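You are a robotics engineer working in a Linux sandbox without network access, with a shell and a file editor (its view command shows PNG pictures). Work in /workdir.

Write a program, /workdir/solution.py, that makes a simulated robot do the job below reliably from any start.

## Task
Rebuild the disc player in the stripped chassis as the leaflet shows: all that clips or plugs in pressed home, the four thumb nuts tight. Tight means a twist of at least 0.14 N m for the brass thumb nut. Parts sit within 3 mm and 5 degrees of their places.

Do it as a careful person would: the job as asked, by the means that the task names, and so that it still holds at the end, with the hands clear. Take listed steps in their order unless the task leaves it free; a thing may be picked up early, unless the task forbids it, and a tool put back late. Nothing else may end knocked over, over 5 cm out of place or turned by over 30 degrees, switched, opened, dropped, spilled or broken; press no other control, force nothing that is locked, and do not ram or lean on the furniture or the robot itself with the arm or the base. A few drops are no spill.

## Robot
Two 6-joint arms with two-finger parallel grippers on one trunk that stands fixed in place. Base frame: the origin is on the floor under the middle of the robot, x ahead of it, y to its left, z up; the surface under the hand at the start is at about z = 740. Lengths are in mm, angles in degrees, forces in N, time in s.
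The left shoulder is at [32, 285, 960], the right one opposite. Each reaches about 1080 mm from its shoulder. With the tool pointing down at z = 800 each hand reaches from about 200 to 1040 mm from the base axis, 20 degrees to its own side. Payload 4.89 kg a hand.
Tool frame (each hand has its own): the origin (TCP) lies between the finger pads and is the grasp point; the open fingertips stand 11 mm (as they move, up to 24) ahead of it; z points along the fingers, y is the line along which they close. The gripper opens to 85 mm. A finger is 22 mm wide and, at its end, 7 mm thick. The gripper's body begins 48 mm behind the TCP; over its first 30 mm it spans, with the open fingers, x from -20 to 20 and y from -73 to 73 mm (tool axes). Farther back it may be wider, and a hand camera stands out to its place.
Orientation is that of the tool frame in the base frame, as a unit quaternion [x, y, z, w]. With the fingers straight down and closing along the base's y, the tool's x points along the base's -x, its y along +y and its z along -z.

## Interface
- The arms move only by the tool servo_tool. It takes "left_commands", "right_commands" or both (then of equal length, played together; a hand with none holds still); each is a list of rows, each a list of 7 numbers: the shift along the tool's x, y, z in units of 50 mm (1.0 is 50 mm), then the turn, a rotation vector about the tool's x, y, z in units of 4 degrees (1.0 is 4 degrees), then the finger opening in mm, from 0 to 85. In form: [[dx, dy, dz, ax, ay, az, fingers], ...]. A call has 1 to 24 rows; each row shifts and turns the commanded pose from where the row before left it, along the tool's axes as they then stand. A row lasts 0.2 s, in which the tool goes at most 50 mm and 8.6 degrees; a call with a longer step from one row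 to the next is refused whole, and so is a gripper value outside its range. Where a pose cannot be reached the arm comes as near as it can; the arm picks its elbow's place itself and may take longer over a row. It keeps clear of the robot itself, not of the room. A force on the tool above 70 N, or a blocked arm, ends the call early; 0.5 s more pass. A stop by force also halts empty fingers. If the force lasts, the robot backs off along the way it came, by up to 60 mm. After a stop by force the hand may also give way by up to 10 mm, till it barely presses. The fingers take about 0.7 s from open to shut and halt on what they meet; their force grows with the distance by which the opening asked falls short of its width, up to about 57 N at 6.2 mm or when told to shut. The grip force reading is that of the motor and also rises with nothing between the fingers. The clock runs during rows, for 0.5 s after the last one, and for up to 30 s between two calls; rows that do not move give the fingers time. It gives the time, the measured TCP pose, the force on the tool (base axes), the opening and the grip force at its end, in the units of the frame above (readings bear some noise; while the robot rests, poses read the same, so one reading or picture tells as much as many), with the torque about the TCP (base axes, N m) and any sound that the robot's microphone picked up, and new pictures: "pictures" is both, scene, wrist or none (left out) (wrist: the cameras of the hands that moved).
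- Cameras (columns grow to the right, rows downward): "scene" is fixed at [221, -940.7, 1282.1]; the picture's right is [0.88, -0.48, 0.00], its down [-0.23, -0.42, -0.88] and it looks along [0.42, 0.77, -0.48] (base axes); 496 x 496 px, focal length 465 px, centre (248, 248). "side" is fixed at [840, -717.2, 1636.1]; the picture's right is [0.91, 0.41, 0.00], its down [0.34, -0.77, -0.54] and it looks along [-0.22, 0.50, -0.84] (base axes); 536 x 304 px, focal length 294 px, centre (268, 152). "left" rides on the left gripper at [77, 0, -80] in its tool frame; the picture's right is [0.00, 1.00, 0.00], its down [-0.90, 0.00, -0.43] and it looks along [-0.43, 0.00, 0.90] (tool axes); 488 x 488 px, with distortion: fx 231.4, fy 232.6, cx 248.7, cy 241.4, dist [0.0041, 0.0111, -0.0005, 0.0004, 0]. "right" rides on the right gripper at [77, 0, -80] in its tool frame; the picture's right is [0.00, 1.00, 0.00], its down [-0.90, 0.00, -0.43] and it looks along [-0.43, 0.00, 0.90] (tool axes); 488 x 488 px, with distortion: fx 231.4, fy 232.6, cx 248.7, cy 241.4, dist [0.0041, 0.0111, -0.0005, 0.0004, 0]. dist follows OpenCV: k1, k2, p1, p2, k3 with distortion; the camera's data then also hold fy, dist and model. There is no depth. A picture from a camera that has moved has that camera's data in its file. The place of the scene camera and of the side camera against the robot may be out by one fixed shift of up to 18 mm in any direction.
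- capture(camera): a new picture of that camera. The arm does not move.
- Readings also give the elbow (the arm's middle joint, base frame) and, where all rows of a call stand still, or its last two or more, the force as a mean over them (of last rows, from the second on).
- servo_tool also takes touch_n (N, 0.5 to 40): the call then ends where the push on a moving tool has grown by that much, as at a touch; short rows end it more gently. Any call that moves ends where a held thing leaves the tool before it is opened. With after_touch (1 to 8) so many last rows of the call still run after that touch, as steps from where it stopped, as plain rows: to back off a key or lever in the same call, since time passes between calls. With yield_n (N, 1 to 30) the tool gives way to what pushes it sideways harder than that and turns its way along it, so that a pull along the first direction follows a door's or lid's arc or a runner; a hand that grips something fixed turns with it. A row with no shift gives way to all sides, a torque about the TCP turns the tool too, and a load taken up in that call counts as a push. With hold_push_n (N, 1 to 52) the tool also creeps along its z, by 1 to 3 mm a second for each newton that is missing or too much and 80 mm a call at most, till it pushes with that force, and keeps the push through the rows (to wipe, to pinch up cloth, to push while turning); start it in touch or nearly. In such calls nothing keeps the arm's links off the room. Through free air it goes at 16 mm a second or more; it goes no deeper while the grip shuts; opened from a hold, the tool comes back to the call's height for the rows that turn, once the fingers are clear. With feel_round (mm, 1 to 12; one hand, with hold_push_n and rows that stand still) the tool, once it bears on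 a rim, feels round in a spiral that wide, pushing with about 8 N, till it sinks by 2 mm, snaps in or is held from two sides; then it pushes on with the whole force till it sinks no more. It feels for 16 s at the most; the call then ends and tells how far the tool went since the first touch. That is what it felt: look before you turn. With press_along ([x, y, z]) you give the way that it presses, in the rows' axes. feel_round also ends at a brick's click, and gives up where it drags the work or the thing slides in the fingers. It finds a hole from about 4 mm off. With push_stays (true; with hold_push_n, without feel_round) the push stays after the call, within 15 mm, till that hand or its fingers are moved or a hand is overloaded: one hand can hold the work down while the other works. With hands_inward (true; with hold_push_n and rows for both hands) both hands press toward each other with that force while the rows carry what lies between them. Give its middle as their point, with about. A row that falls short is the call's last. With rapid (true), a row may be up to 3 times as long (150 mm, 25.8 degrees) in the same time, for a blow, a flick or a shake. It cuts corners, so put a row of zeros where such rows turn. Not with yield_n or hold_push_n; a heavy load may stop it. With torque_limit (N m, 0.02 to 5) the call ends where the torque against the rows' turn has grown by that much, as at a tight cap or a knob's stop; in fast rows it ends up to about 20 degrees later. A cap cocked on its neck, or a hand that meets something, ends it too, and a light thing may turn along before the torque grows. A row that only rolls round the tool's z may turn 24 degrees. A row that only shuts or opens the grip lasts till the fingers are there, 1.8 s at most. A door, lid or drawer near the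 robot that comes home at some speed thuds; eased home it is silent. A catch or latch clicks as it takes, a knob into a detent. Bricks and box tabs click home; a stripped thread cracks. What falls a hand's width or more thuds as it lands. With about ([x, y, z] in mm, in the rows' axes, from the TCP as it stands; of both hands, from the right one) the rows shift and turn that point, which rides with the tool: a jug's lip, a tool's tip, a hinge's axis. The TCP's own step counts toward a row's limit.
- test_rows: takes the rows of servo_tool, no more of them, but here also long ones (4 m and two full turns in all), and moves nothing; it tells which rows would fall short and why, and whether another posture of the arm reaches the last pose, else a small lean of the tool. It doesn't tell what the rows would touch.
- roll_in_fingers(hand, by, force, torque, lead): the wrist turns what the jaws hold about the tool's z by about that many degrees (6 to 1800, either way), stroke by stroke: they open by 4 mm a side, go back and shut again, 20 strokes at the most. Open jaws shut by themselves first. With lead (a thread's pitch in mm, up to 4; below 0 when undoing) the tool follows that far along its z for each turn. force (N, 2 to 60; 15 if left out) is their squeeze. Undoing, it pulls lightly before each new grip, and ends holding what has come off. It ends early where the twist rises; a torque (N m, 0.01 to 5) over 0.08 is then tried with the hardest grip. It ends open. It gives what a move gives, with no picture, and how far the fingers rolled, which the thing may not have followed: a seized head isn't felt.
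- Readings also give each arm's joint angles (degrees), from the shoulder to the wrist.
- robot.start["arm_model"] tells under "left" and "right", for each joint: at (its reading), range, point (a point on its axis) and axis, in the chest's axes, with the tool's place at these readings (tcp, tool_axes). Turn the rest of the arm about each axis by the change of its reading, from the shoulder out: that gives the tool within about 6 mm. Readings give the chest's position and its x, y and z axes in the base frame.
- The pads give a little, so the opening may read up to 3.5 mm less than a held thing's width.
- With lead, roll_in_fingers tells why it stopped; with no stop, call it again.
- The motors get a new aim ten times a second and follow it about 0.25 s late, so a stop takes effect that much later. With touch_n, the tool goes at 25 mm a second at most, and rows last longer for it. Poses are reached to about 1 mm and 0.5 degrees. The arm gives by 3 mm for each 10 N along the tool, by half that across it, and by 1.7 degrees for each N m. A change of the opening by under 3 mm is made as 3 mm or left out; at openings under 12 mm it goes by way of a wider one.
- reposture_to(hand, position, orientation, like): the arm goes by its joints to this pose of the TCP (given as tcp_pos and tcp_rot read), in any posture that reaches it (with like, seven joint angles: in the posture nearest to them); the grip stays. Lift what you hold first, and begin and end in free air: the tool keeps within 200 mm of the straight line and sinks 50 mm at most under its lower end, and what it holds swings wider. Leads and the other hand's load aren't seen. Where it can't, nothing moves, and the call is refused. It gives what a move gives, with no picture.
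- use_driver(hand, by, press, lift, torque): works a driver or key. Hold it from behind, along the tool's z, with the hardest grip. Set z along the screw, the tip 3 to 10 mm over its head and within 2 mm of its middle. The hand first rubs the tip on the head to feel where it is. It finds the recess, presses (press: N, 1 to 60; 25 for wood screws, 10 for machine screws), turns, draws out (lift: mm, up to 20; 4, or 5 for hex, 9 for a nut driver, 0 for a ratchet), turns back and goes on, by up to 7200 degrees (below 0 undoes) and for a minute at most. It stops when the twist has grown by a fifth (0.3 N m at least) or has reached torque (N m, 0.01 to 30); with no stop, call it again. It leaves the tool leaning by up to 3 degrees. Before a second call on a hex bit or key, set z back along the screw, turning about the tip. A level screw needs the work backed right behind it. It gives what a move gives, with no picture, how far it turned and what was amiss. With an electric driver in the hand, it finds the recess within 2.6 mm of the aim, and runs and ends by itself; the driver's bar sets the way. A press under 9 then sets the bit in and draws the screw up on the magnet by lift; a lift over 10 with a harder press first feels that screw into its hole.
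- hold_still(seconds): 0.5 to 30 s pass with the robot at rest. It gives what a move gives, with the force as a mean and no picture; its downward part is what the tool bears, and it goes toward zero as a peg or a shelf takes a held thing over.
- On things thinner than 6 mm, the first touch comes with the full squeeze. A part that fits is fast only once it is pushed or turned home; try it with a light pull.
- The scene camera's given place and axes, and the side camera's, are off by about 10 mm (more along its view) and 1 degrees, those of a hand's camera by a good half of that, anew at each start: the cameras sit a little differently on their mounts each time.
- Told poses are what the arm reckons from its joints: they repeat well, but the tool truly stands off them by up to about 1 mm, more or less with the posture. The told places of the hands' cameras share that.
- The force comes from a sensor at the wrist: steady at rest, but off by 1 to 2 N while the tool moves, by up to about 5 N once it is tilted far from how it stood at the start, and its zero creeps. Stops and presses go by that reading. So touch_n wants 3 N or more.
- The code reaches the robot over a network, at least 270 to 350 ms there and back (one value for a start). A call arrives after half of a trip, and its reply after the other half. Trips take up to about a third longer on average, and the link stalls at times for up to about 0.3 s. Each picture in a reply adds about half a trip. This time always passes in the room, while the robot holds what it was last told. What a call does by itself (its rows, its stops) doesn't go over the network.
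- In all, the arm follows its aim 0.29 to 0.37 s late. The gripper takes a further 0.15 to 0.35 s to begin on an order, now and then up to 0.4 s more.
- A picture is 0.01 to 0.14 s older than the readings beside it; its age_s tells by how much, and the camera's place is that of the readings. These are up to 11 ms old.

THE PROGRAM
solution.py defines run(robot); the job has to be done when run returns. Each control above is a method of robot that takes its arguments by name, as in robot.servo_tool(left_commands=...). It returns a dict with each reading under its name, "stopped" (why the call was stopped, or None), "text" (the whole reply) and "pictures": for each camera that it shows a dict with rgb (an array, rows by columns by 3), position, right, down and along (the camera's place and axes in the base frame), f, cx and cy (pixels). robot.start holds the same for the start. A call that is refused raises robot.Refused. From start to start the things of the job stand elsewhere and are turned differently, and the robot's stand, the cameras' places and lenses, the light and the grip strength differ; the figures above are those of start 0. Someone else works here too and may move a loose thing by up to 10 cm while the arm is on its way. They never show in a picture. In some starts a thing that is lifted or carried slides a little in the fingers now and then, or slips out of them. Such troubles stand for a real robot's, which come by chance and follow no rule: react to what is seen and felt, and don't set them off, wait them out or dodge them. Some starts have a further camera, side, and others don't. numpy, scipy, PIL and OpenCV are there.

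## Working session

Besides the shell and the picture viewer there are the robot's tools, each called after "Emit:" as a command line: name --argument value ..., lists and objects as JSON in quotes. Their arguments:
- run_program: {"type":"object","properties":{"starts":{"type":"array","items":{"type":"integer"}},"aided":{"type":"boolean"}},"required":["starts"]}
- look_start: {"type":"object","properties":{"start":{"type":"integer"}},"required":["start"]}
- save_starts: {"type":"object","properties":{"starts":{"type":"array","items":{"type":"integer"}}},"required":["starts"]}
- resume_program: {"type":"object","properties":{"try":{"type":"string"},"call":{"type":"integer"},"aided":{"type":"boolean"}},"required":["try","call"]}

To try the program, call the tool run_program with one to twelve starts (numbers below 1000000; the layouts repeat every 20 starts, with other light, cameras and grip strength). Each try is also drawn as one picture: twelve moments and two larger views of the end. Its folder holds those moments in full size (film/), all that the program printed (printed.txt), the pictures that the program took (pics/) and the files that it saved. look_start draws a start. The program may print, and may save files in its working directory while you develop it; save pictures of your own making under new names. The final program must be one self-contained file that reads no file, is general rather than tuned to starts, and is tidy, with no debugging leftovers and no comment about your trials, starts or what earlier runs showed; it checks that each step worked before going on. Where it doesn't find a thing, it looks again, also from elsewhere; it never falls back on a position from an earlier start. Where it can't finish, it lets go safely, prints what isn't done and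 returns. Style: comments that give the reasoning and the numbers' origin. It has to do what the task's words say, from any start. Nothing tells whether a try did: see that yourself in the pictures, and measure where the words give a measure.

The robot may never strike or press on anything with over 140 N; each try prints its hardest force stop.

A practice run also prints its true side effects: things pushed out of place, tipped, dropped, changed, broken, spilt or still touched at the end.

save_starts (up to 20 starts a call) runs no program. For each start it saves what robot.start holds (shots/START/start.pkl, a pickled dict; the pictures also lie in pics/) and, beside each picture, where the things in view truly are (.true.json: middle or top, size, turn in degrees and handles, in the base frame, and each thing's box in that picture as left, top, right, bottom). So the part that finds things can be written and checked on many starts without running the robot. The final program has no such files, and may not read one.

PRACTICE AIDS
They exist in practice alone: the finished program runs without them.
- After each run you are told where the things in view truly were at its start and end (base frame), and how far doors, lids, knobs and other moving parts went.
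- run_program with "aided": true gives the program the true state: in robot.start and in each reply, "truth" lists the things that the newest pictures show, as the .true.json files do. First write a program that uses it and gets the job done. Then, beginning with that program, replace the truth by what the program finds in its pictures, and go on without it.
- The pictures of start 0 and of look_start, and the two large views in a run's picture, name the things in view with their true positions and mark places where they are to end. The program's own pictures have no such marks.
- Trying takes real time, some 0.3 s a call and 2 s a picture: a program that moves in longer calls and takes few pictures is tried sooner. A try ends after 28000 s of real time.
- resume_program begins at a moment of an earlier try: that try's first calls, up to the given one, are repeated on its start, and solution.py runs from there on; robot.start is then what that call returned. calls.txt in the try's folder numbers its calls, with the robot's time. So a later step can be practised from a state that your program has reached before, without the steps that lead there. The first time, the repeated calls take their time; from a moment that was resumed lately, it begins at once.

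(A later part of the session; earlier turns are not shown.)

```bash
cd /workdir; wc -l src/*.py; cat src/a_geometry.py src/bb_kinds.py
```

```text
   258 src/a_geometry.py
   131 src/b_models.py
   172 src/bb_kinds.py
   260 src/c_vision.py
   244 src/d_search.py
   165 src/e_arm.py
   104 src/f_workplace.py
   126 src/g_looking.py
   208 src/h_handling.py
   163 src/i_fitting.py
   120 src/j_job.py
  1951 total
import contextlib
import functools
import itertools
import re
from dataclasses import dataclass, replace

import cv2
import numpy as np
from scipy.spatial.transform import Rotation

# ---------------------------------------------------------------------------------------------
# Poses: 4 x 4 matrices, lengths in mm, angles in degrees
# ---------------------------------------------------------------------------------------------

X, Y, Z = np.eye(3)
LEVEL = np.eye(4)


def first(items):
    return items[0]


def pose(position=(0, 0, 0), rotation=None):
    matrix = np.eye(4)
    matrix[:3, 3] = position
    if rotation is not None:
        matrix[:3, :3] = rotation
    return matrix


def shift(x, y, z):
    return pose((x, y, z))


def turn(axis, degrees):
    return pose(rotation=cv2.Rodrigues(np.asarray(axis, float) * np.radians(degrees))[0])


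def inverse(matrix):
    return pose(-matrix[:3, :3].T @ matrix[:3, 3], matrix[:3, :3].T)


def apply(matrix, points):
    return np.asarray(points, float) @ matrix[:3, :3].T + matrix[:3, 3]


def twist(step):
    """The pose of a small step: three shifts, then a rotation vector in degrees."""
    return pose(step[:3], cv2.Rodrigues(np.radians(np.asarray(step[3:], float)))[0])


def step_of(matrix):
    """The reverse of twist()."""
    return np.r_[matrix[:3, 3], Rotation.from_matrix(matrix[:3, :3]).as_rotvec(degrees=True)]


def adjoint(frame):
    """Turns a small step along a frame's axes into the same step along its parent's."""
    rotation = frame[:3, :3]
    lever = np.radians(np.cross(frame[:3, 3], rotation.T).T)
    return np.block([[rotation, lever], [np.zeros((3, 3)), rotation]])


def moved(matrix, offset):
    """The pose shifted along the base axes."""
    return pose(offset) @ matrix


def apart(a, b):
    """Distance and angle between two poses."""
    step = step_of(inverse(a) @ b)
    return np.linalg.norm(step[:3]), np.linalg.norm(step[3:])


def unit(vectors):
    return vectors / np.maximum(np.linalg.norm(vectors, axis=-1, keepdims=True), 1e-9)


def swing(start, end):
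    """The least rotation that takes one direction to another."""
    axis = np.cross(start, end)
    if np.linalg.norm(axis) < 1e-9 and start @ end < 0:
        axis = np.cross(start, X if abs(start[0]) < 0.9 else Y)
        return turn(unit(axis), 180)
    return turn(unit(axis), np.degrees(np.arctan2(np.linalg.norm(axis), start @ end)))


def angle(a, b):
    """Between two unit vectors."""
    return np.degrees(np.arccos(np.clip(a @ b, -1, 1)))


def wrap(degrees):
    return (degrees + 180) % 360 - 180


# ---------------------------------------------------------------------------------------------
# Solids: unions of boxes and cylinders, for seeing and for keeping clear
# ---------------------------------------------------------------------------------------------

def box(material, x, y, z):
    return [(material, -1, *np.sort([x, y, z]).T)]


def rod(material, centre, diameter, span, axis=2):
    """A cylinder along an axis; centre holds its other two coordinates."""
    low = np.insert(np.array(centre, float) - diameter / 2, axis, min(span))
    high = np.insert(np.array(centre, float) + diameter / 2, axis, max(span))
    return [(material, axis, low, high)]


def spot(material, centre, diameter, z):
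    """A hole or a printed disc in a face that looks up: only its outline matters."""
    return rod(material, centre, diameter, (z - 0.5, z + 0.1 / diameter))


def mirrored(pieces, axis=1):
    flip = np.where(np.arange(3) == axis, -1, 1)
    return pieces + [(material, along, np.minimum(low * flip, high * flip),
                      np.maximum(low * flip, high * flip))
                     for material, along, low, high in pieces]


def across(width):
    return -width / 2, width / 2


class Solid:
    def __init__(self, pieces):
        self.pieces = pieces
        self.material = np.array([piece[0] for piece in pieces])
        self.axis, self.low, self.high = (np.array([piece[k] for piece in pieces])
                                          for k in (1, 2, 3))
        self.middle, self.half = (self.low + self.high) / 2, (self.high - self.low) / 2
        self.round = (self.axis[:, None] >= 0) & (self.axis[:, None] != np.arange(3))
        self.radius = (self.half * self.round).max(1)
        self.centre = (self.low.min(0) + self.high.max(0)) / 2
        self.size = self.high.max(0) - self.low.min(0)
        self.extent = np.linalg.norm(self.size) / 2
        self.cache = {}

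    def cast(self, origin, rays):
        """Where rays first meet the solid: distance (inf for a miss), piece, and face (the
        axis of its normal, or 3 for a round side)."""
        rays = np.where(np.abs(rays) < 1e-9, 1e-9, rays)
        offset = np.atleast_2d(origin)[:, None] - self.middle
        mid, width = -offset / rays[:, None], self.half / np.abs(rays[:, None])
        a = np.maximum((rays * rays) @ self.round.T, 1e-12)
        b = (rays[:, None] * offset * self.round).sum(2)
        root = b * b - a * ((offset * offset * self.round).sum(2) - self.radius ** 2)
        chord = np.sqrt(np.maximum(root, 0))
        is_box = self.axis < 0
        enter = np.dstack([mid - width, np.where(is_box, -np.inf, (-b - chord) / a)])
        leave = np.minimum((mid + width).min(2), np.where(is_box, np.inf, (chord - b) / a))
        first = enter.max(2)
        first = np.where((first < leave) & (first > 0), first, np.inf)
        piece, each = first.argmin(1), np.arange(len(rays))
        return first[each, piece], piece, enter[each, piece].argmax(1)

    def distance(self, points, pieces=slice(None)):
        """Signed distance of points from the solid, or from some of its pieces."""
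        offset, curved = np.abs(points[:, None] - self.middle[pieces]), self.round[pieces]
        radial = np.sqrt((offset * offset * curved).sum(2)) - self.radius[pieces]
        out = np.dstack([np.where(curved, -1e3, offset - self.half[pieces]),
                         np.where(self.axis[pieces] < 0, -1e3, radial)])
        return (np.linalg.norm(np.maximum(out, 0), axis=2) + np.minimum(out.max(2), 0)).min(1)

    def least_distance(self, points, limit):
        """The least of these distances, if under limit; what lies far apart is sifted out first."""
        reach = max(limit, 0)
        points = points[(np.abs(points - self.centre) < self.size / 2 + reach).all(1)]
        if len(points):
            near = ((self.low < points.max(0) + reach) & (self.high > points.min(0) - reach)).all(1)
            if near.any():
                return min(limit, self.distance(points, near).min())
        return limit

    def creases(self, spacing):
        """Points along every box edge and cylinder rim, with their tangents."""
        if spacing not in self.cache:
            points, tangents = [], []
            for middle, half, along, radius in zip(self.middle, self.half, self.axis, self.radius):
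                for k in range(3) if along < 0 else [along]:
                    w, u, v = np.roll(np.eye(3), -k, axis=0)
                    if along < 0:
                        line = spread(half[k], spacing)[:, None] * w
                        for a, b in itertools.product((-1, 1), repeat=2):
                            points.append(middle + half * (a * u + b * v) + line)
                            tangents.append(np.tile(w, (len(line), 1)))
                    else:
                        count = max(8, int(2 * np.pi * radius / spacing))
                        phase = np.linspace(0, 2 * np.pi, count, endpoint=False)[:, None]
                        for end in (-1, 1):
                            points.append(middle + end * half * w
                                          + radius * (np.cos(phase) * u + np.sin(phase) * v))
                            tangents.append(np.cos(phase) * v - np.sin(phase) * u)
            self.cache[spacing] = np.vstack(points), np.vstack(tangents)
        return self.cache[spacing]

    def bottom(self, place):
        """The height of the lowest point, with the solid at this pose."""
        return apply(place, self.creases(1)[0])[:, 2].min()

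    def outline(self, eye, spacing):
        """Points on the edges that show from an eye, with their tangents: creases, and the two
        lines along which each cylinder's side turns away."""
        points, tangents = ([each] for each in self.creases(spacing))
        for i in np.flatnonzero(self.axis >= 0):
            w = np.eye(3)[self.axis[i]]
            toward = (eye - self.middle[i]) * self.round[i]
            sine = self.radius[i] / max(np.linalg.norm(toward), 1e-9)
            line = spread(self.half[i] @ w, spacing)[:, None] * w
            for side in (-1, 1) if sine < 1 else ():
                out = unit(toward) * sine + side * np.cross(w, unit(toward)) * np.sqrt(1 - sine ** 2)
                points.append(self.middle[i] + self.radius[i] * out + line)
                tangents.append(np.tile(w, (len(line), 1)))
        points, tangents = np.vstack(points), np.vstack(tangents)
        # Two rays pass the edge by a hair: it shows if one of them ends there, and if they
        # end on different faces, depths or materials.
        depth, aside = np.linalg.norm(points - eye, axis=1), np.cross(unit(points - eye), tangents)
        (d1, piece1, face1), (d2, piece2, face2) = (
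            self.cast(eye, unit(points + side * 0.004 * unit(aside) - eye)) for side in (-1, 1))
        d1, d2 = np.minimum(d1, 1e4), np.minimum(d2, 1e4)
        keep = (np.abs(np.minimum(d1, d2) - depth) < 0.5) & (np.linalg.norm(aside, axis=1) > 0.25)
        keep &= (np.abs(d1 - d2) > 0.7) | (face1 != face2) | (self.material[piece1] != self.material[piece2])
        return points[keep], tangents[keep]


def spread(half, spacing):
    """Even steps from -half to half, short of the ends; none on a line under 2 mm."""
    count = max(1, round(2 * half / spacing)) if half >= 1 else 0
    return half * (2 * (np.arange(count) + 0.5) / max(count, 1) - 1)


def first_hit(things, origin, rays):
    """Distance along each unit ray to the nearest of the things, given as (solid, pose)."""
    nearest = np.full(len(rays), np.inf)
    for solid, place in things:
        back = inverse(place)
        start, local = apply(back, origin), rays @ back[:3, :3].T
        near = np.linalg.norm(np.cross(solid.centre - start, local), axis=1) < solid.extent
        if near.any():
            nearest[near] = np.minimum(nearest[near], solid.cast(start, local[near])[0])
    return nearest


def clearance(a, b, limit):
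    """The gap between two things given as (solid, pose), exact up to limit.

    The nearest points of two such solids lie on a crease of one of them."""
    gap = limit
    if (np.linalg.norm(apply(a[1], a[0].centre) - apply(b[1], b[0].centre))
            > a[0].extent + b[0].extent + limit):
        return gap
    for (one, here), (other, there) in ((a, b), (b, a)):
        if one.extent < 400:  # the furniture's long creases would only cost time
            gap = other.least_distance(apply(inverse(there) @ here, one.creases(3)[0]), gap)
    return gap
# ---------------------------------------------------------------------------------------------
# The kinds of part: how each may lie, how it is held and how it goes in
# ---------------------------------------------------------------------------------------------

@dataclass(eq=False)
class Grip:
    tool: np.ndarray  # the tool's pose in the part's frame
    width: float
    cost: float
    seats: bool  # whether the part may be put in with it, or only be turned over
    short: float  # how far over its goal the part is let go, since the fingers cannot follow
    spare: float  # how much less deep it still holds


def grips(tip, closings, width, along=-Z, cost=0, seats=True, short=0, aside=(), spare=3):
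    """Grips with the fingertips at this point and the fingers along this direction, that close
    along one of these lines; the camera may be on either side. Where room is short, the
    fingers may also stand aside by one of these distances."""
    along, found = unit(np.array(along, float)), []
    for closing, offset in itertools.product(closings, (0, *aside)):
        centre = tip - along * fingertip(width) + offset * np.cross(closing, along)
        found += [Grip(pose(centre, np.c_[np.cross(line, along), line, along]), width, cost + abs(offset) / 8, seats, short, spare)
                  for line in (closing, -closing)]
    return found


@dataclass(eq=False)
class Kind:
    name: str
    solid: Solid
    side: int  # where it is looked for first: 1 left of the chassis, -1 right of it, 0 behind
    rests: list  # how it may lie: (rotation, the turn about z after which it looks the same)
    grips: list
    entry: float  # how far over its seat it first meets its pegs, studs or guides
    catch: float = 0  # how far over its seat its clips or its thread hold it up; 0: it has none
    top: tuple = ()  # where the shut fingers press it, and the lines along which they may close
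    twins: list = ()  # turns about its middle after which it fits its seat as before
    spin: object = None  # the axis of a round part
    leans: tuple = ()  # by how much it may lean across the mat's edge
    bases: tuple = (-8, 0)  # it lies on the bench or on the mat

    def alike(self, place):
        """This pose and its twins."""
        middle = pose(self.solid.centre)
        return [place] + [place @ middle @ twin @ inverse(middle) for twin in self.twins]

    def nearest(self, place, other):
        """Of all the poses that look like place, the one that is turned most nearly like other."""
        poses = self.alike(place)
        if self.spin is not None:
            poses = [pose(each[:3, 3], swing(other[:3, :3] @ self.spin, each[:3, :3] @ self.spin)[:3, :3]
                          @ other[:3, :3]) for each in poses]
        return min(poses, key=lambda each: apart(each, other)[1])

    def spun(self, place, step, ahead=X):
        """This pose, its twins and, for a round part, their turns about its axis. The first turn
        has its x downward or, if the axis stands nearly upright, ahead."""
        if self.spin is None:
            return self.alike(place)
        poses = []
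        for each in self.alike(place):
            toward = each[:3, :3].T @ (ahead if abs(each[2, :3] @ self.spin) > 0.97 else -Z)
            phase = np.degrees(np.arctan2(toward @ np.cross(self.spin, X), toward @ X))
            poses += [each @ turn(self.spin, phase + k) for k in range(0, 360, step)]
        return poses

    def tumbled(self, place):
        """A round part at the same spot with its axis in all directions, 45 degrees apart."""
        axes = [unit(np.array(axis, float)) for axis in itertools.product((1, 0, -1), repeat=3) if any(axis)]
        return [pose(apply(place, self.solid.centre)) @ swing(Z, axis) @ pose(-self.solid.centre)
                for axis in axes[:13 if self.twins else 26]]

    def mistakes(self, place):
        """This pose and the one most easily taken for it from afar: end for end."""
        if self.twins:
            return [place]
        middle = pose(apply(place, self.solid.centre))
        return [place, middle @ turn(X if abs(place[2, 2]) > 0.7 and self.spin is Z else Z, 180) @ inverse(middle) @ place]

    def settled(self, place, mat):
        """The pose laid flat on the nearest surface, or None if it is too far from that."""
        ups = [place[:3, :3] @ rest[2, :3] for rest, _ in self.rests]
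        if self.spin is not None:
            axis = place[:3, :3] @ self.spin
            ups = [np.sign(axis[2]) * axis] * (self.spin is Z) + [unit(Z - axis * axis[2])]
        up = max(ups, key=lambda each: each[2])
        middle = pose(apply(place, self.solid.centre))
        flat = middle @ swing(up, Z) @ inverse(middle) @ place
        drop = min(np.add(self.bases + DECKS, mat - self.solid.bottom(flat)), key=abs)
        return moved(flat, drop * Z) if angle(up, Z) < 10 and abs(drop) < 3 else None

    def apart(self, a, b):
        middle = pose(self.solid.centre)
        return apart(self.nearest(a, b) @ middle, b @ middle)


ALL_ROUND = [turn(Z, degrees)[:3, 0] for degrees in range(0, 180, 15)]
HALF_TURN = turn(Z, 180)
UPRIGHT, ON_A_SIDE = [(LEVEL, 360)], [(turn(X, 90), 360), (turn(X, -90), 360)]
# A part that lies on its side is taken with the fingers at 45 degrees, a corner of each pad
# 1 mm over the ground: when the part stands up, they lean as far the other way.
KINDS = {kind.name: kind for kind in [  # large ones first: once found, they cannot pass for small ones
    Kind("front panel", PANEL, 0, UPRIGHT, grips((0, 0, 30), [X], 10),
         entry=44, bases=(0,)),
    Kind("drive", DRIVE, 1, UPRIGHT, grips((0, 0, 15.5), ALL_ROUND, 28.3), entry=17),
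    Kind("decoder board", DECODER, -1, UPRIGHT, grips((0, 0, 12), ALL_ROUND, 20),
         entry=6.5, catch=1.5, top=((0, 0, 27.6), ALL_ROUND)),
    Kind("mains board", MAINS, 1, UPRIGHT, grips((3.9, 0, 11), [Y], 26.2) + grips((3.9, 0, 11), [X], 27.4),
         entry=6.5, catch=1.5, top=((3.9, 0, 27.3), ALL_ROUND)),
    Kind("display", DISPLAY, -1, UPRIGHT + [(turn(Y, 90), 360), (turn(Y, -90), 360)],
         grips((-3.9, 0, 23), [X], 9.4) + grips((-9.6, 0, 14.4), [Y], 71.6, (1, 0, -1), short=10)
         + grips((-1.8, 0, 22.2), [Z], 20.3, X, seats=False, aside=(-20, 20)),
         entry=20.4, top=((0, 0, 36), [Y]), leans=(10,)),
    Kind("clamp bridge", BRIDGE, -1, [(LEVEL, 180)],
         grips((0, 0, 5), [X], 31.8) + grips((0, 0, 9), ALL_ROUND, 31.8, cost=0.7)
         + grips((5.5, 0, 8.8), [Y], 31.8, (0.3, 0, -1), seats=False),
         entry=7.5, catch=2.5, top=((0, 0, 14), ALL_ROUND), twins=[HALF_TURN], leans=(8, 18, 30)),
    Kind("cooler", COOLER, -1, [(LEVEL, 180), (turn(Y, 90), 360)],
         grips((0, 0, 9), [Y], 30) + grips((0, 0, 9), [X], 28, cost=0.5)
         + grips((0, 0, 11), [Y], 30, (0.36, 0, -1), seats=False) + grips((0, 0, 11), [X], 28, (0, 0.36, -1), seats=False),
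         entry=6.7, catch=1.5, top=((0, 0, 21), [X, Y]), twins=[HALF_TURN], leans=(18,)),
    Kind("switch", SWITCH, 1, UPRIGHT + ON_A_SIDE + [(turn(Y, -90), 360)], 
         grips((-17.5, 0, 9), [Y], 23.6) + grips((-17.5, 0, 16), [Y], 23.6, cost=0.5)
         + grips((-17, 0, 13), [Y], 23.6, (0.36, 0, -1), seats=False)
         + sum((grips((0, 0, 16), [Y], 37.8, (way * 0.36, 0, -1), seats=False)
                + grips((0, way * 23.5, 15), [X], 10.5, (0, -way * 0.36, -1), seats=False, cost=1)
                + grips((0, way * 26.5, 17), [X], 10.5, (0, way * 0.36, -1), seats=False, cost=1) for way in (-1, 1)), []),
         entry=30.2, leans=(20,)),
    Kind("tuner", TUNER, -1, UPRIGHT + ON_A_SIDE,
         grips((-3, 0, 23.5), [Y], 11.6)  # held by its ends it would pivot on the socket's rim
         + sum((grips((4.5, way * 3, 10.2), [X], 51, (0, -way, -1), seats=False)
                + grips((4.5, way * 3, 18), [X], 51, way * Y, seats=False) for way in (-1, 1)), []),
         entry=6.6, catch=4, top=((0, 0, 26.6), [X, Y]), leans=(15,), bases=(-8, 0, 1.4)),
    Kind("thumb nut", NUT, -1, [(LEVEL, 0), (turn(X, 180), 0), (turn(X, 90), 360)],
         grips((0, 0, 4.6), [Y], 19.2, short=3.8)  # any lower, the fingers would meet the drive's bar
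         + grips((0, 0, 8.5), [Y], 19.2, seats=False) + grips((5, 0, 5), [Y], 19.2, seats=False)
         + grips((0.8, 0, 5.5), [Y], 19.2, (1, 0, -1), seats=False, short=3)
         + grips((0.8, 0, 10), [Y], 19.2, (1, 0, 1), seats=False, short=5.5)
         + grips((3, 0, 6.4), [Z], 12.8, X, seats=False, aside=(-6, 6)),
         entry=10, catch=5.3, spin=Z, leans=(30,)),
    Kind("damper", DAMPER, 1, [(LEVEL, 0), (turn(X, 90), 180)],
         grips((0, 0, 3), [Y], 16, aside=(5, 8)) + grips((1, 0, 4.5), [Y], 16, (0.36, 0, -1), cost=0.5)
         + grips((6, 0, 5.5), [Y], 16, (0.27, 0, -1), seats=False) + grips((4, 0, 6), [Y], 16, X, seats=False, aside=(6,))
         + grips((-0.8, 0, 4), [Y], 16, (1, 0, -1), seats=False, short=4.5)
         + grips((3, 0, 12.5), [Y], 16, (1, 0, 0.36), seats=False) + grips((3, 0, 15), [Y], 16, (1, 0, 0.36), seats=False, cost=1)
         + grips((5, 0, 6), [Z], 12, X, seats=False, aside=(-6, 6))
         + grips((-1, 0, 6), [Z], 12, X, seats=False, cost=1, aside=(-6, 6)),
         entry=29, twins=[turn(X, 180)], spin=Z, leans=(30,)),
    Kind("fuse", FUSE, 1, [(LEVEL, 180)],
         # Held by its ends it is centred lengthwise, and the clips' end stops leave it under 1 mm.
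         grips((0, 0, -2), [Y], 32, short=5.5, aside=(5, 8), spare=1.5)
         + grips((0, 0, -2), [X], 5.8, seats=False, aside=(8, 16, 19, 22), spare=0)
         + grips((0, 19, -1), [X], 5.8, (0, 0.2, -1), seats=False, cost=2.5, spare=0),
         entry=6.5, catch=3, top=((0, 0, 2.8), [Y]), twins=[HALF_TURN], spin=Y, leans=(15,), bases=(-8, 0, 8)),
]}


@dataclass
class Step:
    name: str
    carrier: str  # what the part sits on
    seat: tuple  # where, in the carrier's frame


# The leaflet's steps in their order.
STEPS = ([Step("decoder board", "chassis", (12, -128, 22.9)), Step("mains board", "chassis", (8, 138, 22.9)),
          Step("switch", "chassis", (98.8, 138.1, 29.2)), Step("fuse", "mains board", (-40, 0, 10.6)),
          Step("tuner", "decoder board", (6.35, -31, 9.3)), Step("cooler", "decoder board", (-38, 2, 4.8))]
         + [Step("damper", "chassis", (*stud, FLOOR)) for stud in STUDS] + [Step("drive", "chassis", (8, 8, 27))]
         + [Step("thumb nut", "chassis", (*stud, 34)) for stud in STUDS]
         + [Step("clamp bridge", "drive", (0, 0, 23.5)), Step("display", "chassis", (-70, -116, FLOOR)),
            Step("front panel", "chassis", (-91, 0, FLOOR))])
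```

```bash
cd /workdir; cat src/h_handling.py
```

```text
# ---------------------------------------------------------------------------------------------
# Taking parts up and putting them down
# ---------------------------------------------------------------------------------------------

STEEPEST = -np.cos(np.radians(62))  # the tool leans no farther from straight down
ACROSS = 240  # farther over the robot's middle, an arm would meet the other one


@dataclass(eq=False)
class Goal:
    place: np.ndarray
    cost: float
    kind: str  # "seat", "holder" or "mat"


@dataclass(eq=False)
class Plan:
    cost: float
    part: Part
    arm: Arm
    grip: Grip
    start: np.ndarray  # the part's pose, as the twin or spin that the grip is meant for
    opening: float  # of the fingers as they come down
    goal: Goal
    hold: object = None  # the part's pose in the tool, while it is held


def back(tool, distance):
    return tool @ shift(0, 0, -distance)


class Handling(Looking):
    def strain(self, arm, tool):
        """A cost for the arm's posture: a turned wrist, a stretched elbow, a reach across."""
        joints = arm.joints(tool)
        if joints is None or arm.joints(back(tool, 45)) is None or arm.sign * tool[1, 3] < -ACROSS:
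            return np.inf
        across_middle = -arm.sign * apply(inverse(self.room.frame), tool[:3, 3])[1]
        return ((joints[5] / 130) ** 2 + (max(0, 45 - joints[2]) / 25) ** 2
                + max(0, across_middle - 60) / 60 + (angle(tool[:3, 2], -Z) / 50) ** 2)

    def clears_ground(self, tool, opening):
        """The fingertips may brush the ground, but must miss the mat's edge."""
        return gap(moved(tool, 1.7 * Z), opening, [(GROUND, self.room.frame)], 1) >= 1

    def room_to_open(self, arm, tool, width, things, slacks):
        """The best opening for fingers that come to or leave this pose, and a cost for how
        tight it is there; each slack is a gap between a pad and the part."""
        best = np.inf, None
        if (not all(self.room.reaches(arm, back(tool, distance)) for distance in (30, 0))
                or gap(tool, width, things[1:], 0) < -1):
            return best
        for slack in slacks:
            opening = min(width + 2 * slack, 85)
            least = 4 if self.clears_ground(tool, opening) else 0
            for distance in (0, 12, 30):
                least = gap(back(tool, distance), opening, things[1:], least) if least > 0 else least
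            if least > 0:
                best = min(best, (2 / (least + 0.5) + 2 / slack - 0.7, opening))
            if least >= 4:
                break
        return best

    def plan(self, part, goals, shunned=(), shallower=0):
        """The cheapest way to take a part up and let it go at one of the goals, or None.
        Tool poses like the shunned ones have failed before, and cost more."""
        kind, things, best = part.kind, self.room.things(but=[part]), None
        starts, ways = kind.spun(part.place, 15, self.room.frame[:3, 0]), []
        for grip in (replace(grip, tool=back(grip.tool, shallower)) for grip in kind.grips if grip.spare >= shallower):
            wanted = [goal for goal in goals if (grip.seats or goal.kind != "seat")
                      and (goal.place @ grip.tool)[2, 2] < STEEPEST]
            upright = [start for start in starts if wanted and (start @ grip.tool)[2, 2] < STEEPEST
                       and all(self.clears_ground(start @ grip.tool, grip.width + more) for more in (0, 3))]
            for arm in self.arms.values():
                takes = [(self.strain(arm, start @ grip.tool) + grip.cost, start) for start in upright]
                takes = [(cost + sum(2 * (apart(start @ grip.tool, each)[1] < 20) for each in shunned), start)
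                         for cost, start in takes if cost < np.inf]
                ends = sorted(((goal.cost + self.strain(arm, goal.place @ grip.tool), goal)
                               for goal in wanted if takes), key=first)
                ways += [(cost + ends[0][0], cost, arm, grip, start, ends) for cost, start in takes]
        leaving = {}
        for bound, cost, arm, grip, start, ends in sorted(ways, key=first):
            if bound >= (best.cost if best else np.inf):
                break
            tight, opening = self.room_to_open(arm, start @ grip.tool, grip.width, things, (6, 4, 2.5, 1.5))
            for end, goal in ends:
                if cost + tight + end >= (best.cost if best else np.inf):
                    break
                if (arm, grip, goal) not in leaving:
                    tool = moved(goal.place @ grip.tool, grip.short * Z)
                    leaving[arm, grip, goal] = self.room_to_open(arm, tool, grip.width, things, (2,))[0]
                total = cost + tight + end + leaving[arm, grip, goal]
                if total < (best.cost if best else np.inf):
                    best = Plan(total, part, arm, grip, start, opening, goal)
        return best

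    def resting_places(self, part):
        """Goals for a part that cannot go from where it lies to its seat: upright, which for
        the tuner is in its holder, or failing that any way up on a free piece of the mat."""
        kind, goals = part.kind, []
        if kind.solid is TUNER:
            goals += [Goal(self.room.frame @ TUNER_HOLDER @ each, 0, "holder") for each in (LEVEL, HALF_TURN)]
        for side, (k, (rest, _)) in itertools.product(self.arms, enumerate(kind.rests)):
            if k or kind.solid not in (TUNER, DISPLAY):  # these two cannot stand by themselves
                lying = rest @ pose(-kind.solid.centre)
                lying = moved(lying, -Z * kind.solid.bottom(lying))
                spot = pose(self.room.free_spot(side, but=[part]))
                goals += [Goal(spot @ turn(Z, yaw) @ each, 6 if k else 0, "mat") for yaw in range(0, 360, 30)
                          for each in (kind.spun(lying, 90) if k else [lying])]
        return goals

    def close_views(self, arm, tool):
        """Two views of a grip's place, taken with the hand turned as for the grip: the arm's own
        errors are then the same in the pictures as in the grip."""
        things, views = self.room.things(), []
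        for offsets in ([(-60, 0, -55), (0, 55, -50), (0, -55, -50), (-30, 0, -70), (0, 0, -80)],
                        [(0, 0, -30), (0, 0, -40)]):
            for spot, jaw in ((tool @ shift(*offset), jaw) for jaw in (85, 45) for offset in offsets):
                if self.room.free(arm, spot, jaw, things, 5) and self.room.route(arm, arm.aim, spot, jaw, things):
                    self.travel(arm, spot, jaw, look=True)
                    views.append(arm.view())
                    break
        if not views:
            raise Trouble("there is no place to look from")
        return views

    def close_look(self, plan):
        """Measures the part's pose from near by. Tells whether the plan still suits it."""
        part, kind = plan.part, plan.part.kind
        views = self.close_views(plan.arm, plan.start @ plan.grip.tool)
        others, lean = self.room.things(but=[part])[1:], min(4, 150 / kind.solid.extent)
        tries = []
        for k, place in enumerate(kind.mistakes(part.place)):
            for reach in (12, 5):
                freedom = leeway(upright_at(kind.solid, place), (1.5, 1.5, 1), [lean] * 3)
                place, worth = fit(kind.solid, place, views, freedom, others, reach)
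            tries.append((worth + 0.3 * likeness(kind.solid, place, views, others) - 0.04 * bool(k), worth, place))
        score, worth, place = max(tries, key=first)
        if score < 0.3:
            raise Lost("it is not where it was")
        # Two views give a small part's height and lean less well than the surface under it does.
        # Laid flat, a fit loses up to 0.07 of its worth; over 0.12 if the part really leans.
        flat = kind.settled(place, self.room.frame[2, 3])
        if flat is not None:
            freedom = leeway(upright_at(kind.solid, flat), (1, 1, 0.15), (0.05, 0.05, lean))
            flat, flat_worth = fit(kind.solid, flat, views, freedom, others, 6)
            place = flat if flat_worth > worth - 0.09 else place
        distance, degrees = kind.apart(place, part.place)
        part.place = place
        plan.start = kind.nearest(part.place, plan.start)
        return distance < 4 and degrees < 10

    def take(self, plan):
        """Comes down on the part, shuts the fingers and lifts it."""
        arm, grip = plan.arm, plan.grip
        tool = plan.start @ grip.tool
        arm.move([back(tool, 25)], plan.opening, rest=2)
        if not arm.move([tool], stride=5, touch_n=6) and apart(arm.tool, tool)[0] > 2.5:
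            raise Lost("the fingers met something")
        arm.settle(tool, (1.2, 1.2, 0.7))
        hold = inverse(arm.tool) @ plan.start
        arm.move([], 0, rest=3)
        # The pads give by up to 3.5 mm, and a damper by 3 mm more.
        if not max(grip.width - 6.5, 1.5) < arm.opening < grip.width + 1.5:
            arm.move([], plan.opening, rest=1)
            raise Lost("the fingers did not close on it")
        if not arm.move([moved(arm.aim, 20 * Z)], stride=5, touch_n=25):
            arm.lower(20)
            arm.move([], plan.opening, rest=1)
            raise Lost("it does not come free")
        plan.hold = shift(0, -(hold @ grip.tool)[1, 3], 0) @ hold  # the pads draw it to their middle

    def see_held(self, plan, view):
        """Corrects the held part's pose in the tool by a picture. It may sit as it was gripped,
        have sagged and turned between the pads, or have slid any way between them. One view
        tells little about distance, so a wider guess has to fit clearly better."""
        solid, place, tries = plan.part.kind.solid, view.tool @ plan.hold, []
        pinch = inverse(plan.hold) @ shift(0, 0, fingertip(plan.arm.opening) - 5)
        sag = leeway(pinch, (0.15, 0.15, 0.15), (0.1, 3, 0.5))
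        sag[:3, 2] = 3 * place[2, :3]
        for freedom, reach, doubt in ((leeway(pinch, (0.15, 0.15, 0.15), (0.1, 0.3, 0.5)), 6, 0), (sag, 24, 0.05),
                                      (leeway(pinch, (2, 0.2, 3), (0.2, 5, 0.7)), 28, 0.11)):
            found, worth = fit(solid, place, [view], freedom, (), reach)
            if not doubt or worth > 0.33:  # a squeezed damper fits no guess well
                tries.append((worth - doubt, found))
        plan.hold = inverse(view.tool) @ max(tries, key=first)[1]

    def bring_over(self, plan, place, height):
        """Carries the part to a height over a pose. Returns a view from there."""
        self.travel(plan.arm, moved(place, height * Z) @ inverse(plan.hold),
                    load=(plan.part.kind.solid, plan.hold), but=[plan.part], look=True)
        view = plan.arm.view()
        self.see_held(plan, view)
        return view

    def put_down(self, plan, place, short):
        """Sets the part down at a pose; the fingers may meet the ground short of it."""
        arm = plan.arm
        self.bring_over(plan, place, short + 30)
        arm.move([moved(place, (short + 12) * Z) @ inverse(plan.hold)], stride=5, touch_n=6)
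        arm.lower(18, 4)
        plan.part.place = place
        self.let_go(plan)

    def let_go(self, plan):
        plan.arm.move([], plan.grip.width + 4.5, rest=2)
        plan.hold = None
        plan.arm.move([back(plan.arm.aim, 30)], stride=10, look=True)
```

```bash
cd /workdir; cat src/i_fitting.py src/j_job.py
```

```text
# ---------------------------------------------------------------------------------------------
# Putting parts in
# ---------------------------------------------------------------------------------------------

TIGHT = 0.2  # N m: the task's 0.14 and a margin for the wrist sensor's noise
PITCH = 0.8  # the studs are M5


class Fitting(Handling):
    def carrier(self, step):
        return next((part for part in self.room.parts if part.kind.name == step.carrier), None)

    def seat(self, step):
        carrier = self.carrier(step)
        return (carrier.place if carrier else self.room.chassis) @ pose(step.seat)

    def see_seat(self, step, view, others):
        """Corrects the poses of the chassis and of the part's carrier by a view from over the seat."""
        room, carrier = self.room, self.carrier(step)
        things = [each for each in others if each[0] not in (GROUND, CHASSIS)]
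        for shifts, turns, reach in (((1, 1, 0.3), 0.2, 8), ((5, 5, 0.3), 1, 24)):
            place, worth = fit(CHASSIS, room.chassis, [view], leeway(LEVEL, shifts, (0.02, 0.02, turns)), things, reach)
            if worth > 0.3:
                break
        else:
            raise Trouble("the chassis is not where it was")
        room.move_chassis(place)
        if carrier:
            carrier.place, _ = fit(carrier.kind.solid, carrier.place, [view], leeway(LEVEL, (0.5, 0.5, 0.3), (0.02, 0.02, 0.15)),
                                   [each for each in others[1:] if each[0] is not carrier.kind.solid], 6)

    def line_up(self, step, plan):
        """Brings a held part just over its seat or holder. Returns the tool's pose with the part in it."""
        arm, kind, goal = plan.arm, plan.part.kind, plan.goal
        view = self.bring_over(plan, goal.place, kind.entry + 14)
        if goal.kind == "seat":
            turned = inverse(self.seat(step)) @ goal.place
            self.see_seat(step, view, self.room.things(but=[plan.part]) + [(kind.solid, view.tool @ plan.hold)])
            goal.place = self.seat(step) @ turned
        seated = kind.nearest(goal.place, arm.tool @ plan.hold) @ inverse(plan.hold)
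        over = moved(seated, Z * (kind.entry + 2.5))
        arm.move([over], stride=5, touch_n=6)
        arm.settle(over, (0.4, 0.4, 1.5))
        return seated

    def sink(self, arm, seated, rest, end):
        """Lowers a held part toward end over its seat. Where it sticks it gets a light push, and
        then feels round for the way in. Tells whether it got down to about rest over its seat."""
        mark, idle = np.inf, 0
        for action in itertools.islice(itertools.cycle("lpf"), 15):
            if action == "l":
                arm.lower(arm.tool[2, 3] - seated[2, 3] - end)
            elif action == "p":
                arm.push(10)
            else:
                arm.push(10, feel_round=3)
            height = arm.tool[2, 3] - seated[2, 3]
            mark, idle = (height, 0) if height < mark - 2 else (mark, idle + 1)
            if height < rest + 2 or idle > 5:
                break
        return height < rest + 2

    def insert(self, step, plan):
        """Takes the held part down to its clips, its thread or its seat. Returns the tool's pose
        with the part right home."""
        arm, short = plan.arm, plan.grip.short
        rest = max(short, plan.part.kind.catch * (plan.goal.kind == "seat"))
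        for _ in range(3):
            seated = self.line_up(step, plan)
            if self.sink(arm, seated, rest, short - 2 if short else -4):
                # Feeling round may have dragged the loose chassis along.
                drag = (arm.tool - seated)[:3, 3] * (1, 1, 0)
                if plan.goal.kind == "seat" and np.linalg.norm(drag) > 2.5:
                    self.room.move_chassis(moved(self.room.chassis, drag))
                    return moved(seated, drag)
                return seated
            arm.move([moved(arm.aim, Z * (seated[2, 3] + plan.part.kind.entry + 14 - arm.tool[2, 3]))], stride=8)
        raise Trouble("it does not go in")

    def press(self, arm, forces, lowest):
        """Raises the push step by step until a clip snaps: the jolt that follows is about twice
        the push. Gives up where the tool sinks below lowest, as when the fingers slide."""
        snaps = arm.snaps
        for force in forces:
            # Under load the arm bends sideways, by 1 mm for each 7 N: the push is kept straight.
            arm.push(force, aside=arm.force * (1, 1, 0) / 7)
            if arm.snaps > snaps or arm.tool[2, 3] < lowest or arm.reply["stopped"]:
                break

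    def press_top(self, arm, part, forces):
        """Presses on a part with the tips of the shut fingers, then draws back to look."""
        things = self.room.things(but=[part])
        tools = [part.place @ grip.tool for grip in grips(*part.kind.top, 0)]
        tool = min(tools, key=lambda each: self.strain(arm, each) + apart(each, arm.aim)[1] / 90 - gap(each, 0, things, 2))
        over = moved(tool, Z * (part.kind.catch + 7))
        self.travel(arm, moved(over, 12 * Z), 0)
        arm.move([over], stride=5, touch_n=5)
        arm.settle(over, (0.8, 0.8, 2))
        arm.lower(part.kind.catch + 10)
        self.press(arm, forces, tool[2, 3] - 2)
        arm.move([moved(arm.aim, (10 + 0.45 * arm.force[2]) * Z)])  # the arm first unbends
        arm.move([moved(arm.aim, 20 * Z)], 50, rest=1, look=True)

    def see_seated(self, step, plan, up):
        """How far over its seat the newest view shows a part, which may be as much as up."""
        part, solid, view = plan.part, plan.part.kind.solid, plan.arm.view()
        with contextlib.suppress(Trouble):
            turned = inverse(self.seat(step)) @ part.place
            self.see_seat(step, view, self.room.things())
            part.place = self.seat(step) @ turned
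        freedom = leeway(upright_at(solid, part.place), (0.5, 0.5, 1.5), [min(2, 60 / solid.extent)] * 3)
        others = self.room.things(but=[part])[1:]
        place, worth = max((fit(solid, moved(part.place, height * Z), [view], freedom, others, 8)
                            for height in np.arange(0, up + 1, 3.0)), key=lambda each: each[1])
        if worth < 0.18:  # a black part against the dark notch still gets 0.25
            raise Lost("it does not show at its seat")
        return (apply(place, solid.centre) - apply(part.place, solid.centre))[2]

    def screw_on(self, plan, seated):
        """Runs a nut down its stud, some six turns. It is tight when a further try at the full
        twist hardly turns it."""
        arm = plan.arm
        arm.roll(450, TIGHT, PITCH)
        plan.hold = None
        for _ in range(7):
            # Once the thread has taken, the fingers stay at one height and let the nut sink between
            # them. They creep as they roll, so they are set back each time.
            level = pose(seated[:3, 3] + plan.grip.short * Z, (swing(arm.tool[:3, 2], -Z) @ arm.tool)[:3, :3])
            if arm.opening < plan.grip.width:
                arm.move([], plan.grip.width + 9, rest=2)
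            arm.move([level], stride=2, touch_n=5)
            arm.settle(level, (0.8, 0.8, 0.7))
            tight, degrees = arm.roll(900, TIGHT, PITCH / 100)  # only with a lead does it tell why it stopped
            if tight and degrees < 15:
                break
        arm.move([back(arm.aim, 30)], stride=10, look=True)
        return tight

    def put_in(self, step, plan):
        """Seats the held part, and presses or screws it home. What clips in is home when it has
        been heard to snap; the rest when it shows at the height of its seat."""
        arm, part, kind, short, snaps = plan.arm, plan.part, plan.part.kind, plan.grip.short, plan.arm.snaps
        seated = self.insert(step, plan)
        part.place = seated @ plan.hold
        if kind.solid is NUT:
            tight = self.screw_on(plan, seated)
            part.home = self.see_seated(step, plan, kind.catch) < 2.5 and tight
            if not part.home:
                raise Stuck("it did not come tight on its seat")
            return
        if not short and arm.snaps == snaps:
            # Over about 40 N the fingers slide; what merely drops in gets one light push.
            self.press(arm, range(10, 35, 6) if kind.catch else [10], seated[2, 3] - 1.5)
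        self.let_go(plan)
        for presses_left in range(5 if kind.top else 0, -1, -1):
            height = 0 if arm.snaps > snaps else self.see_seated(step, plan, max(kind.catch, short))
            part.home = arm.snaps > snaps if kind.catch else height < 2.5
            if part.home:
                return
            if presses_left:
                self.press_top(arm, part, range(8 if short else 28, 53, 4) if kind.catch else [10, 20])
        part.place = moved(part.place, height * Z)
        raise Trouble("it did not go home")
# ---------------------------------------------------------------------------------------------
# The job
# ---------------------------------------------------------------------------------------------

class Job(Fitting):
    plan_in_hand = None

    def choose(self, step, shunned):
        """The best next move for a step: a part of its kind to the seat, or else to a place
        from which it can get there."""
        kind = KINDS[step.name]
        loose = [part for part in self.room.parts if part.kind is kind and not part.home and part.place is not None]
        seats = [Goal(place, 0, "seat") for place in kind.spun(self.seat(step), 30)
                 if kind.solid is not FUSE or place[2, 2] > 0.99]
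        for goals, shallower in [(seats, 0), (None, 0), (None, 1.5), (None, 3)]:
            plans = [self.plan(part, goals or self.resting_places(part), shunned, shallower) for part in loose]
            plans = [plan for plan in plans if plan]
            if plans:
                return min(plans, key=lambda plan: plan.cost)
        return None

    def move_part(self, step, plan):
        self.take(plan)
        if plan.goal.kind == "mat":
            self.put_down(plan, plan.goal.place, plan.grip.short)
        elif plan.goal.kind == "holder":
            plan.part.place = self.insert(step, plan) @ plan.hold
            self.let_go(plan)
        else:
            self.put_in(step, plan)

    def put_back(self, plan):
        """Sets a held part down where it was taken, or else on a free piece of the mat."""
        solid = plan.part.kind.solid
        spot = self.room.free_spot(plan.arm.sign, but=[plan.part])
        elsewhere = moved(plan.start, spot - (*apply(plan.start, solid.centre)[:2], solid.bottom(plan.start)))
        for place in (plan.start, elsewhere):
            try:
                return self.put_down(plan, place, 0)
            except Lost:
                raise
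            except Trouble:
                self.draw_back(plan.arm)
        raise Stuck("it cannot be set down")

    def recover(self, plan, lost):
        """Frees the hand after a failed move, and finds out where the part is now."""
        arm, part = plan.arm, plan.part
        if plan.hold is not None and arm.opening > 1.5:
            with contextlib.suppress(Lost):
                self.draw_back(arm)
                return self.put_back(plan)
            lost = True
        spot = apply(part.place if plan.hold is None else arm.tool @ plan.hold, part.kind.solid.centre)
        plan.hold = None
        self.draw_back(arm)
        if lost:
            part.place = None
            with contextlib.suppress(Trouble):
                self.look_round([part], spot)

    def draw_back(self, arm):
        """Takes the hand out of any tight place, by the way it came."""
        if arm is self.active and arm.tool[2, 3] < self.room.frame[2, 3] + 110:
            arm.move([back(arm.aim, 30)], stride=5, touch_n=20)

    def carry_out(self, step):
        """Tries a step until it is done. Turning a part over may take three moves by itself."""
        shunned, heights = [], [170, 260]
        for _ in range(14):
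            plan = self.plan_in_hand = self.choose(step, shunned)
            if plan is None:
                if not heights:
                    raise Stuck("it was not found, or cannot be taken as it lies")
                wanted = [part for part in self.room.parts if part.kind.name == step.name and not part.home]
                for part in wanted:
                    part.place = None
                with contextlib.suppress(Trouble):
                    self.look_again(wanted, heights.pop(0))
                continue
            try:
                if self.close_look(plan):
                    self.move_part(step, plan)
            except Trouble as trouble:
                print(f"{step.name}: {trouble}")
                shunned.append(plan.start @ plan.grip.tool)
                self.recover(plan, isinstance(trouble, Lost))
            if plan.part.home:
                return
        raise Stuck("it failed too often")

    def work(self):
        self.survey()
        self.look_again(self.room.parts, 170)
        for step in STEPS:
            self.carry_out(step)

    def leave(self):
        """Sets down whatever is still held, and takes the hands away."""
        plan, arm = self.plan_in_hand, self.active
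        if plan and plan.hold is not None:
            with contextlib.suppress(Trouble):
                arm.lower(max(arm.tool[2, 3] - BENCH, 1), 4)
            self.let_go(plan)
        if arm:
            try:
                self.park(arm)
            except Trouble:
                arm.move([moved(arm.aim, 100 * Z)], stride=5, touch_n=15)


def run(robot):
    job = Job(robot)
    try:
        job.work()
    except (Trouble, Stuck, robot.Refused) as reason:
        print(f"Gave up: {reason}.")
    job.leave()
    left = [part.kind.name for part in job.room.parts if not part.home]
    print("Not done: " + ", ".join(left) if left else "The player is rebuilt.")
```

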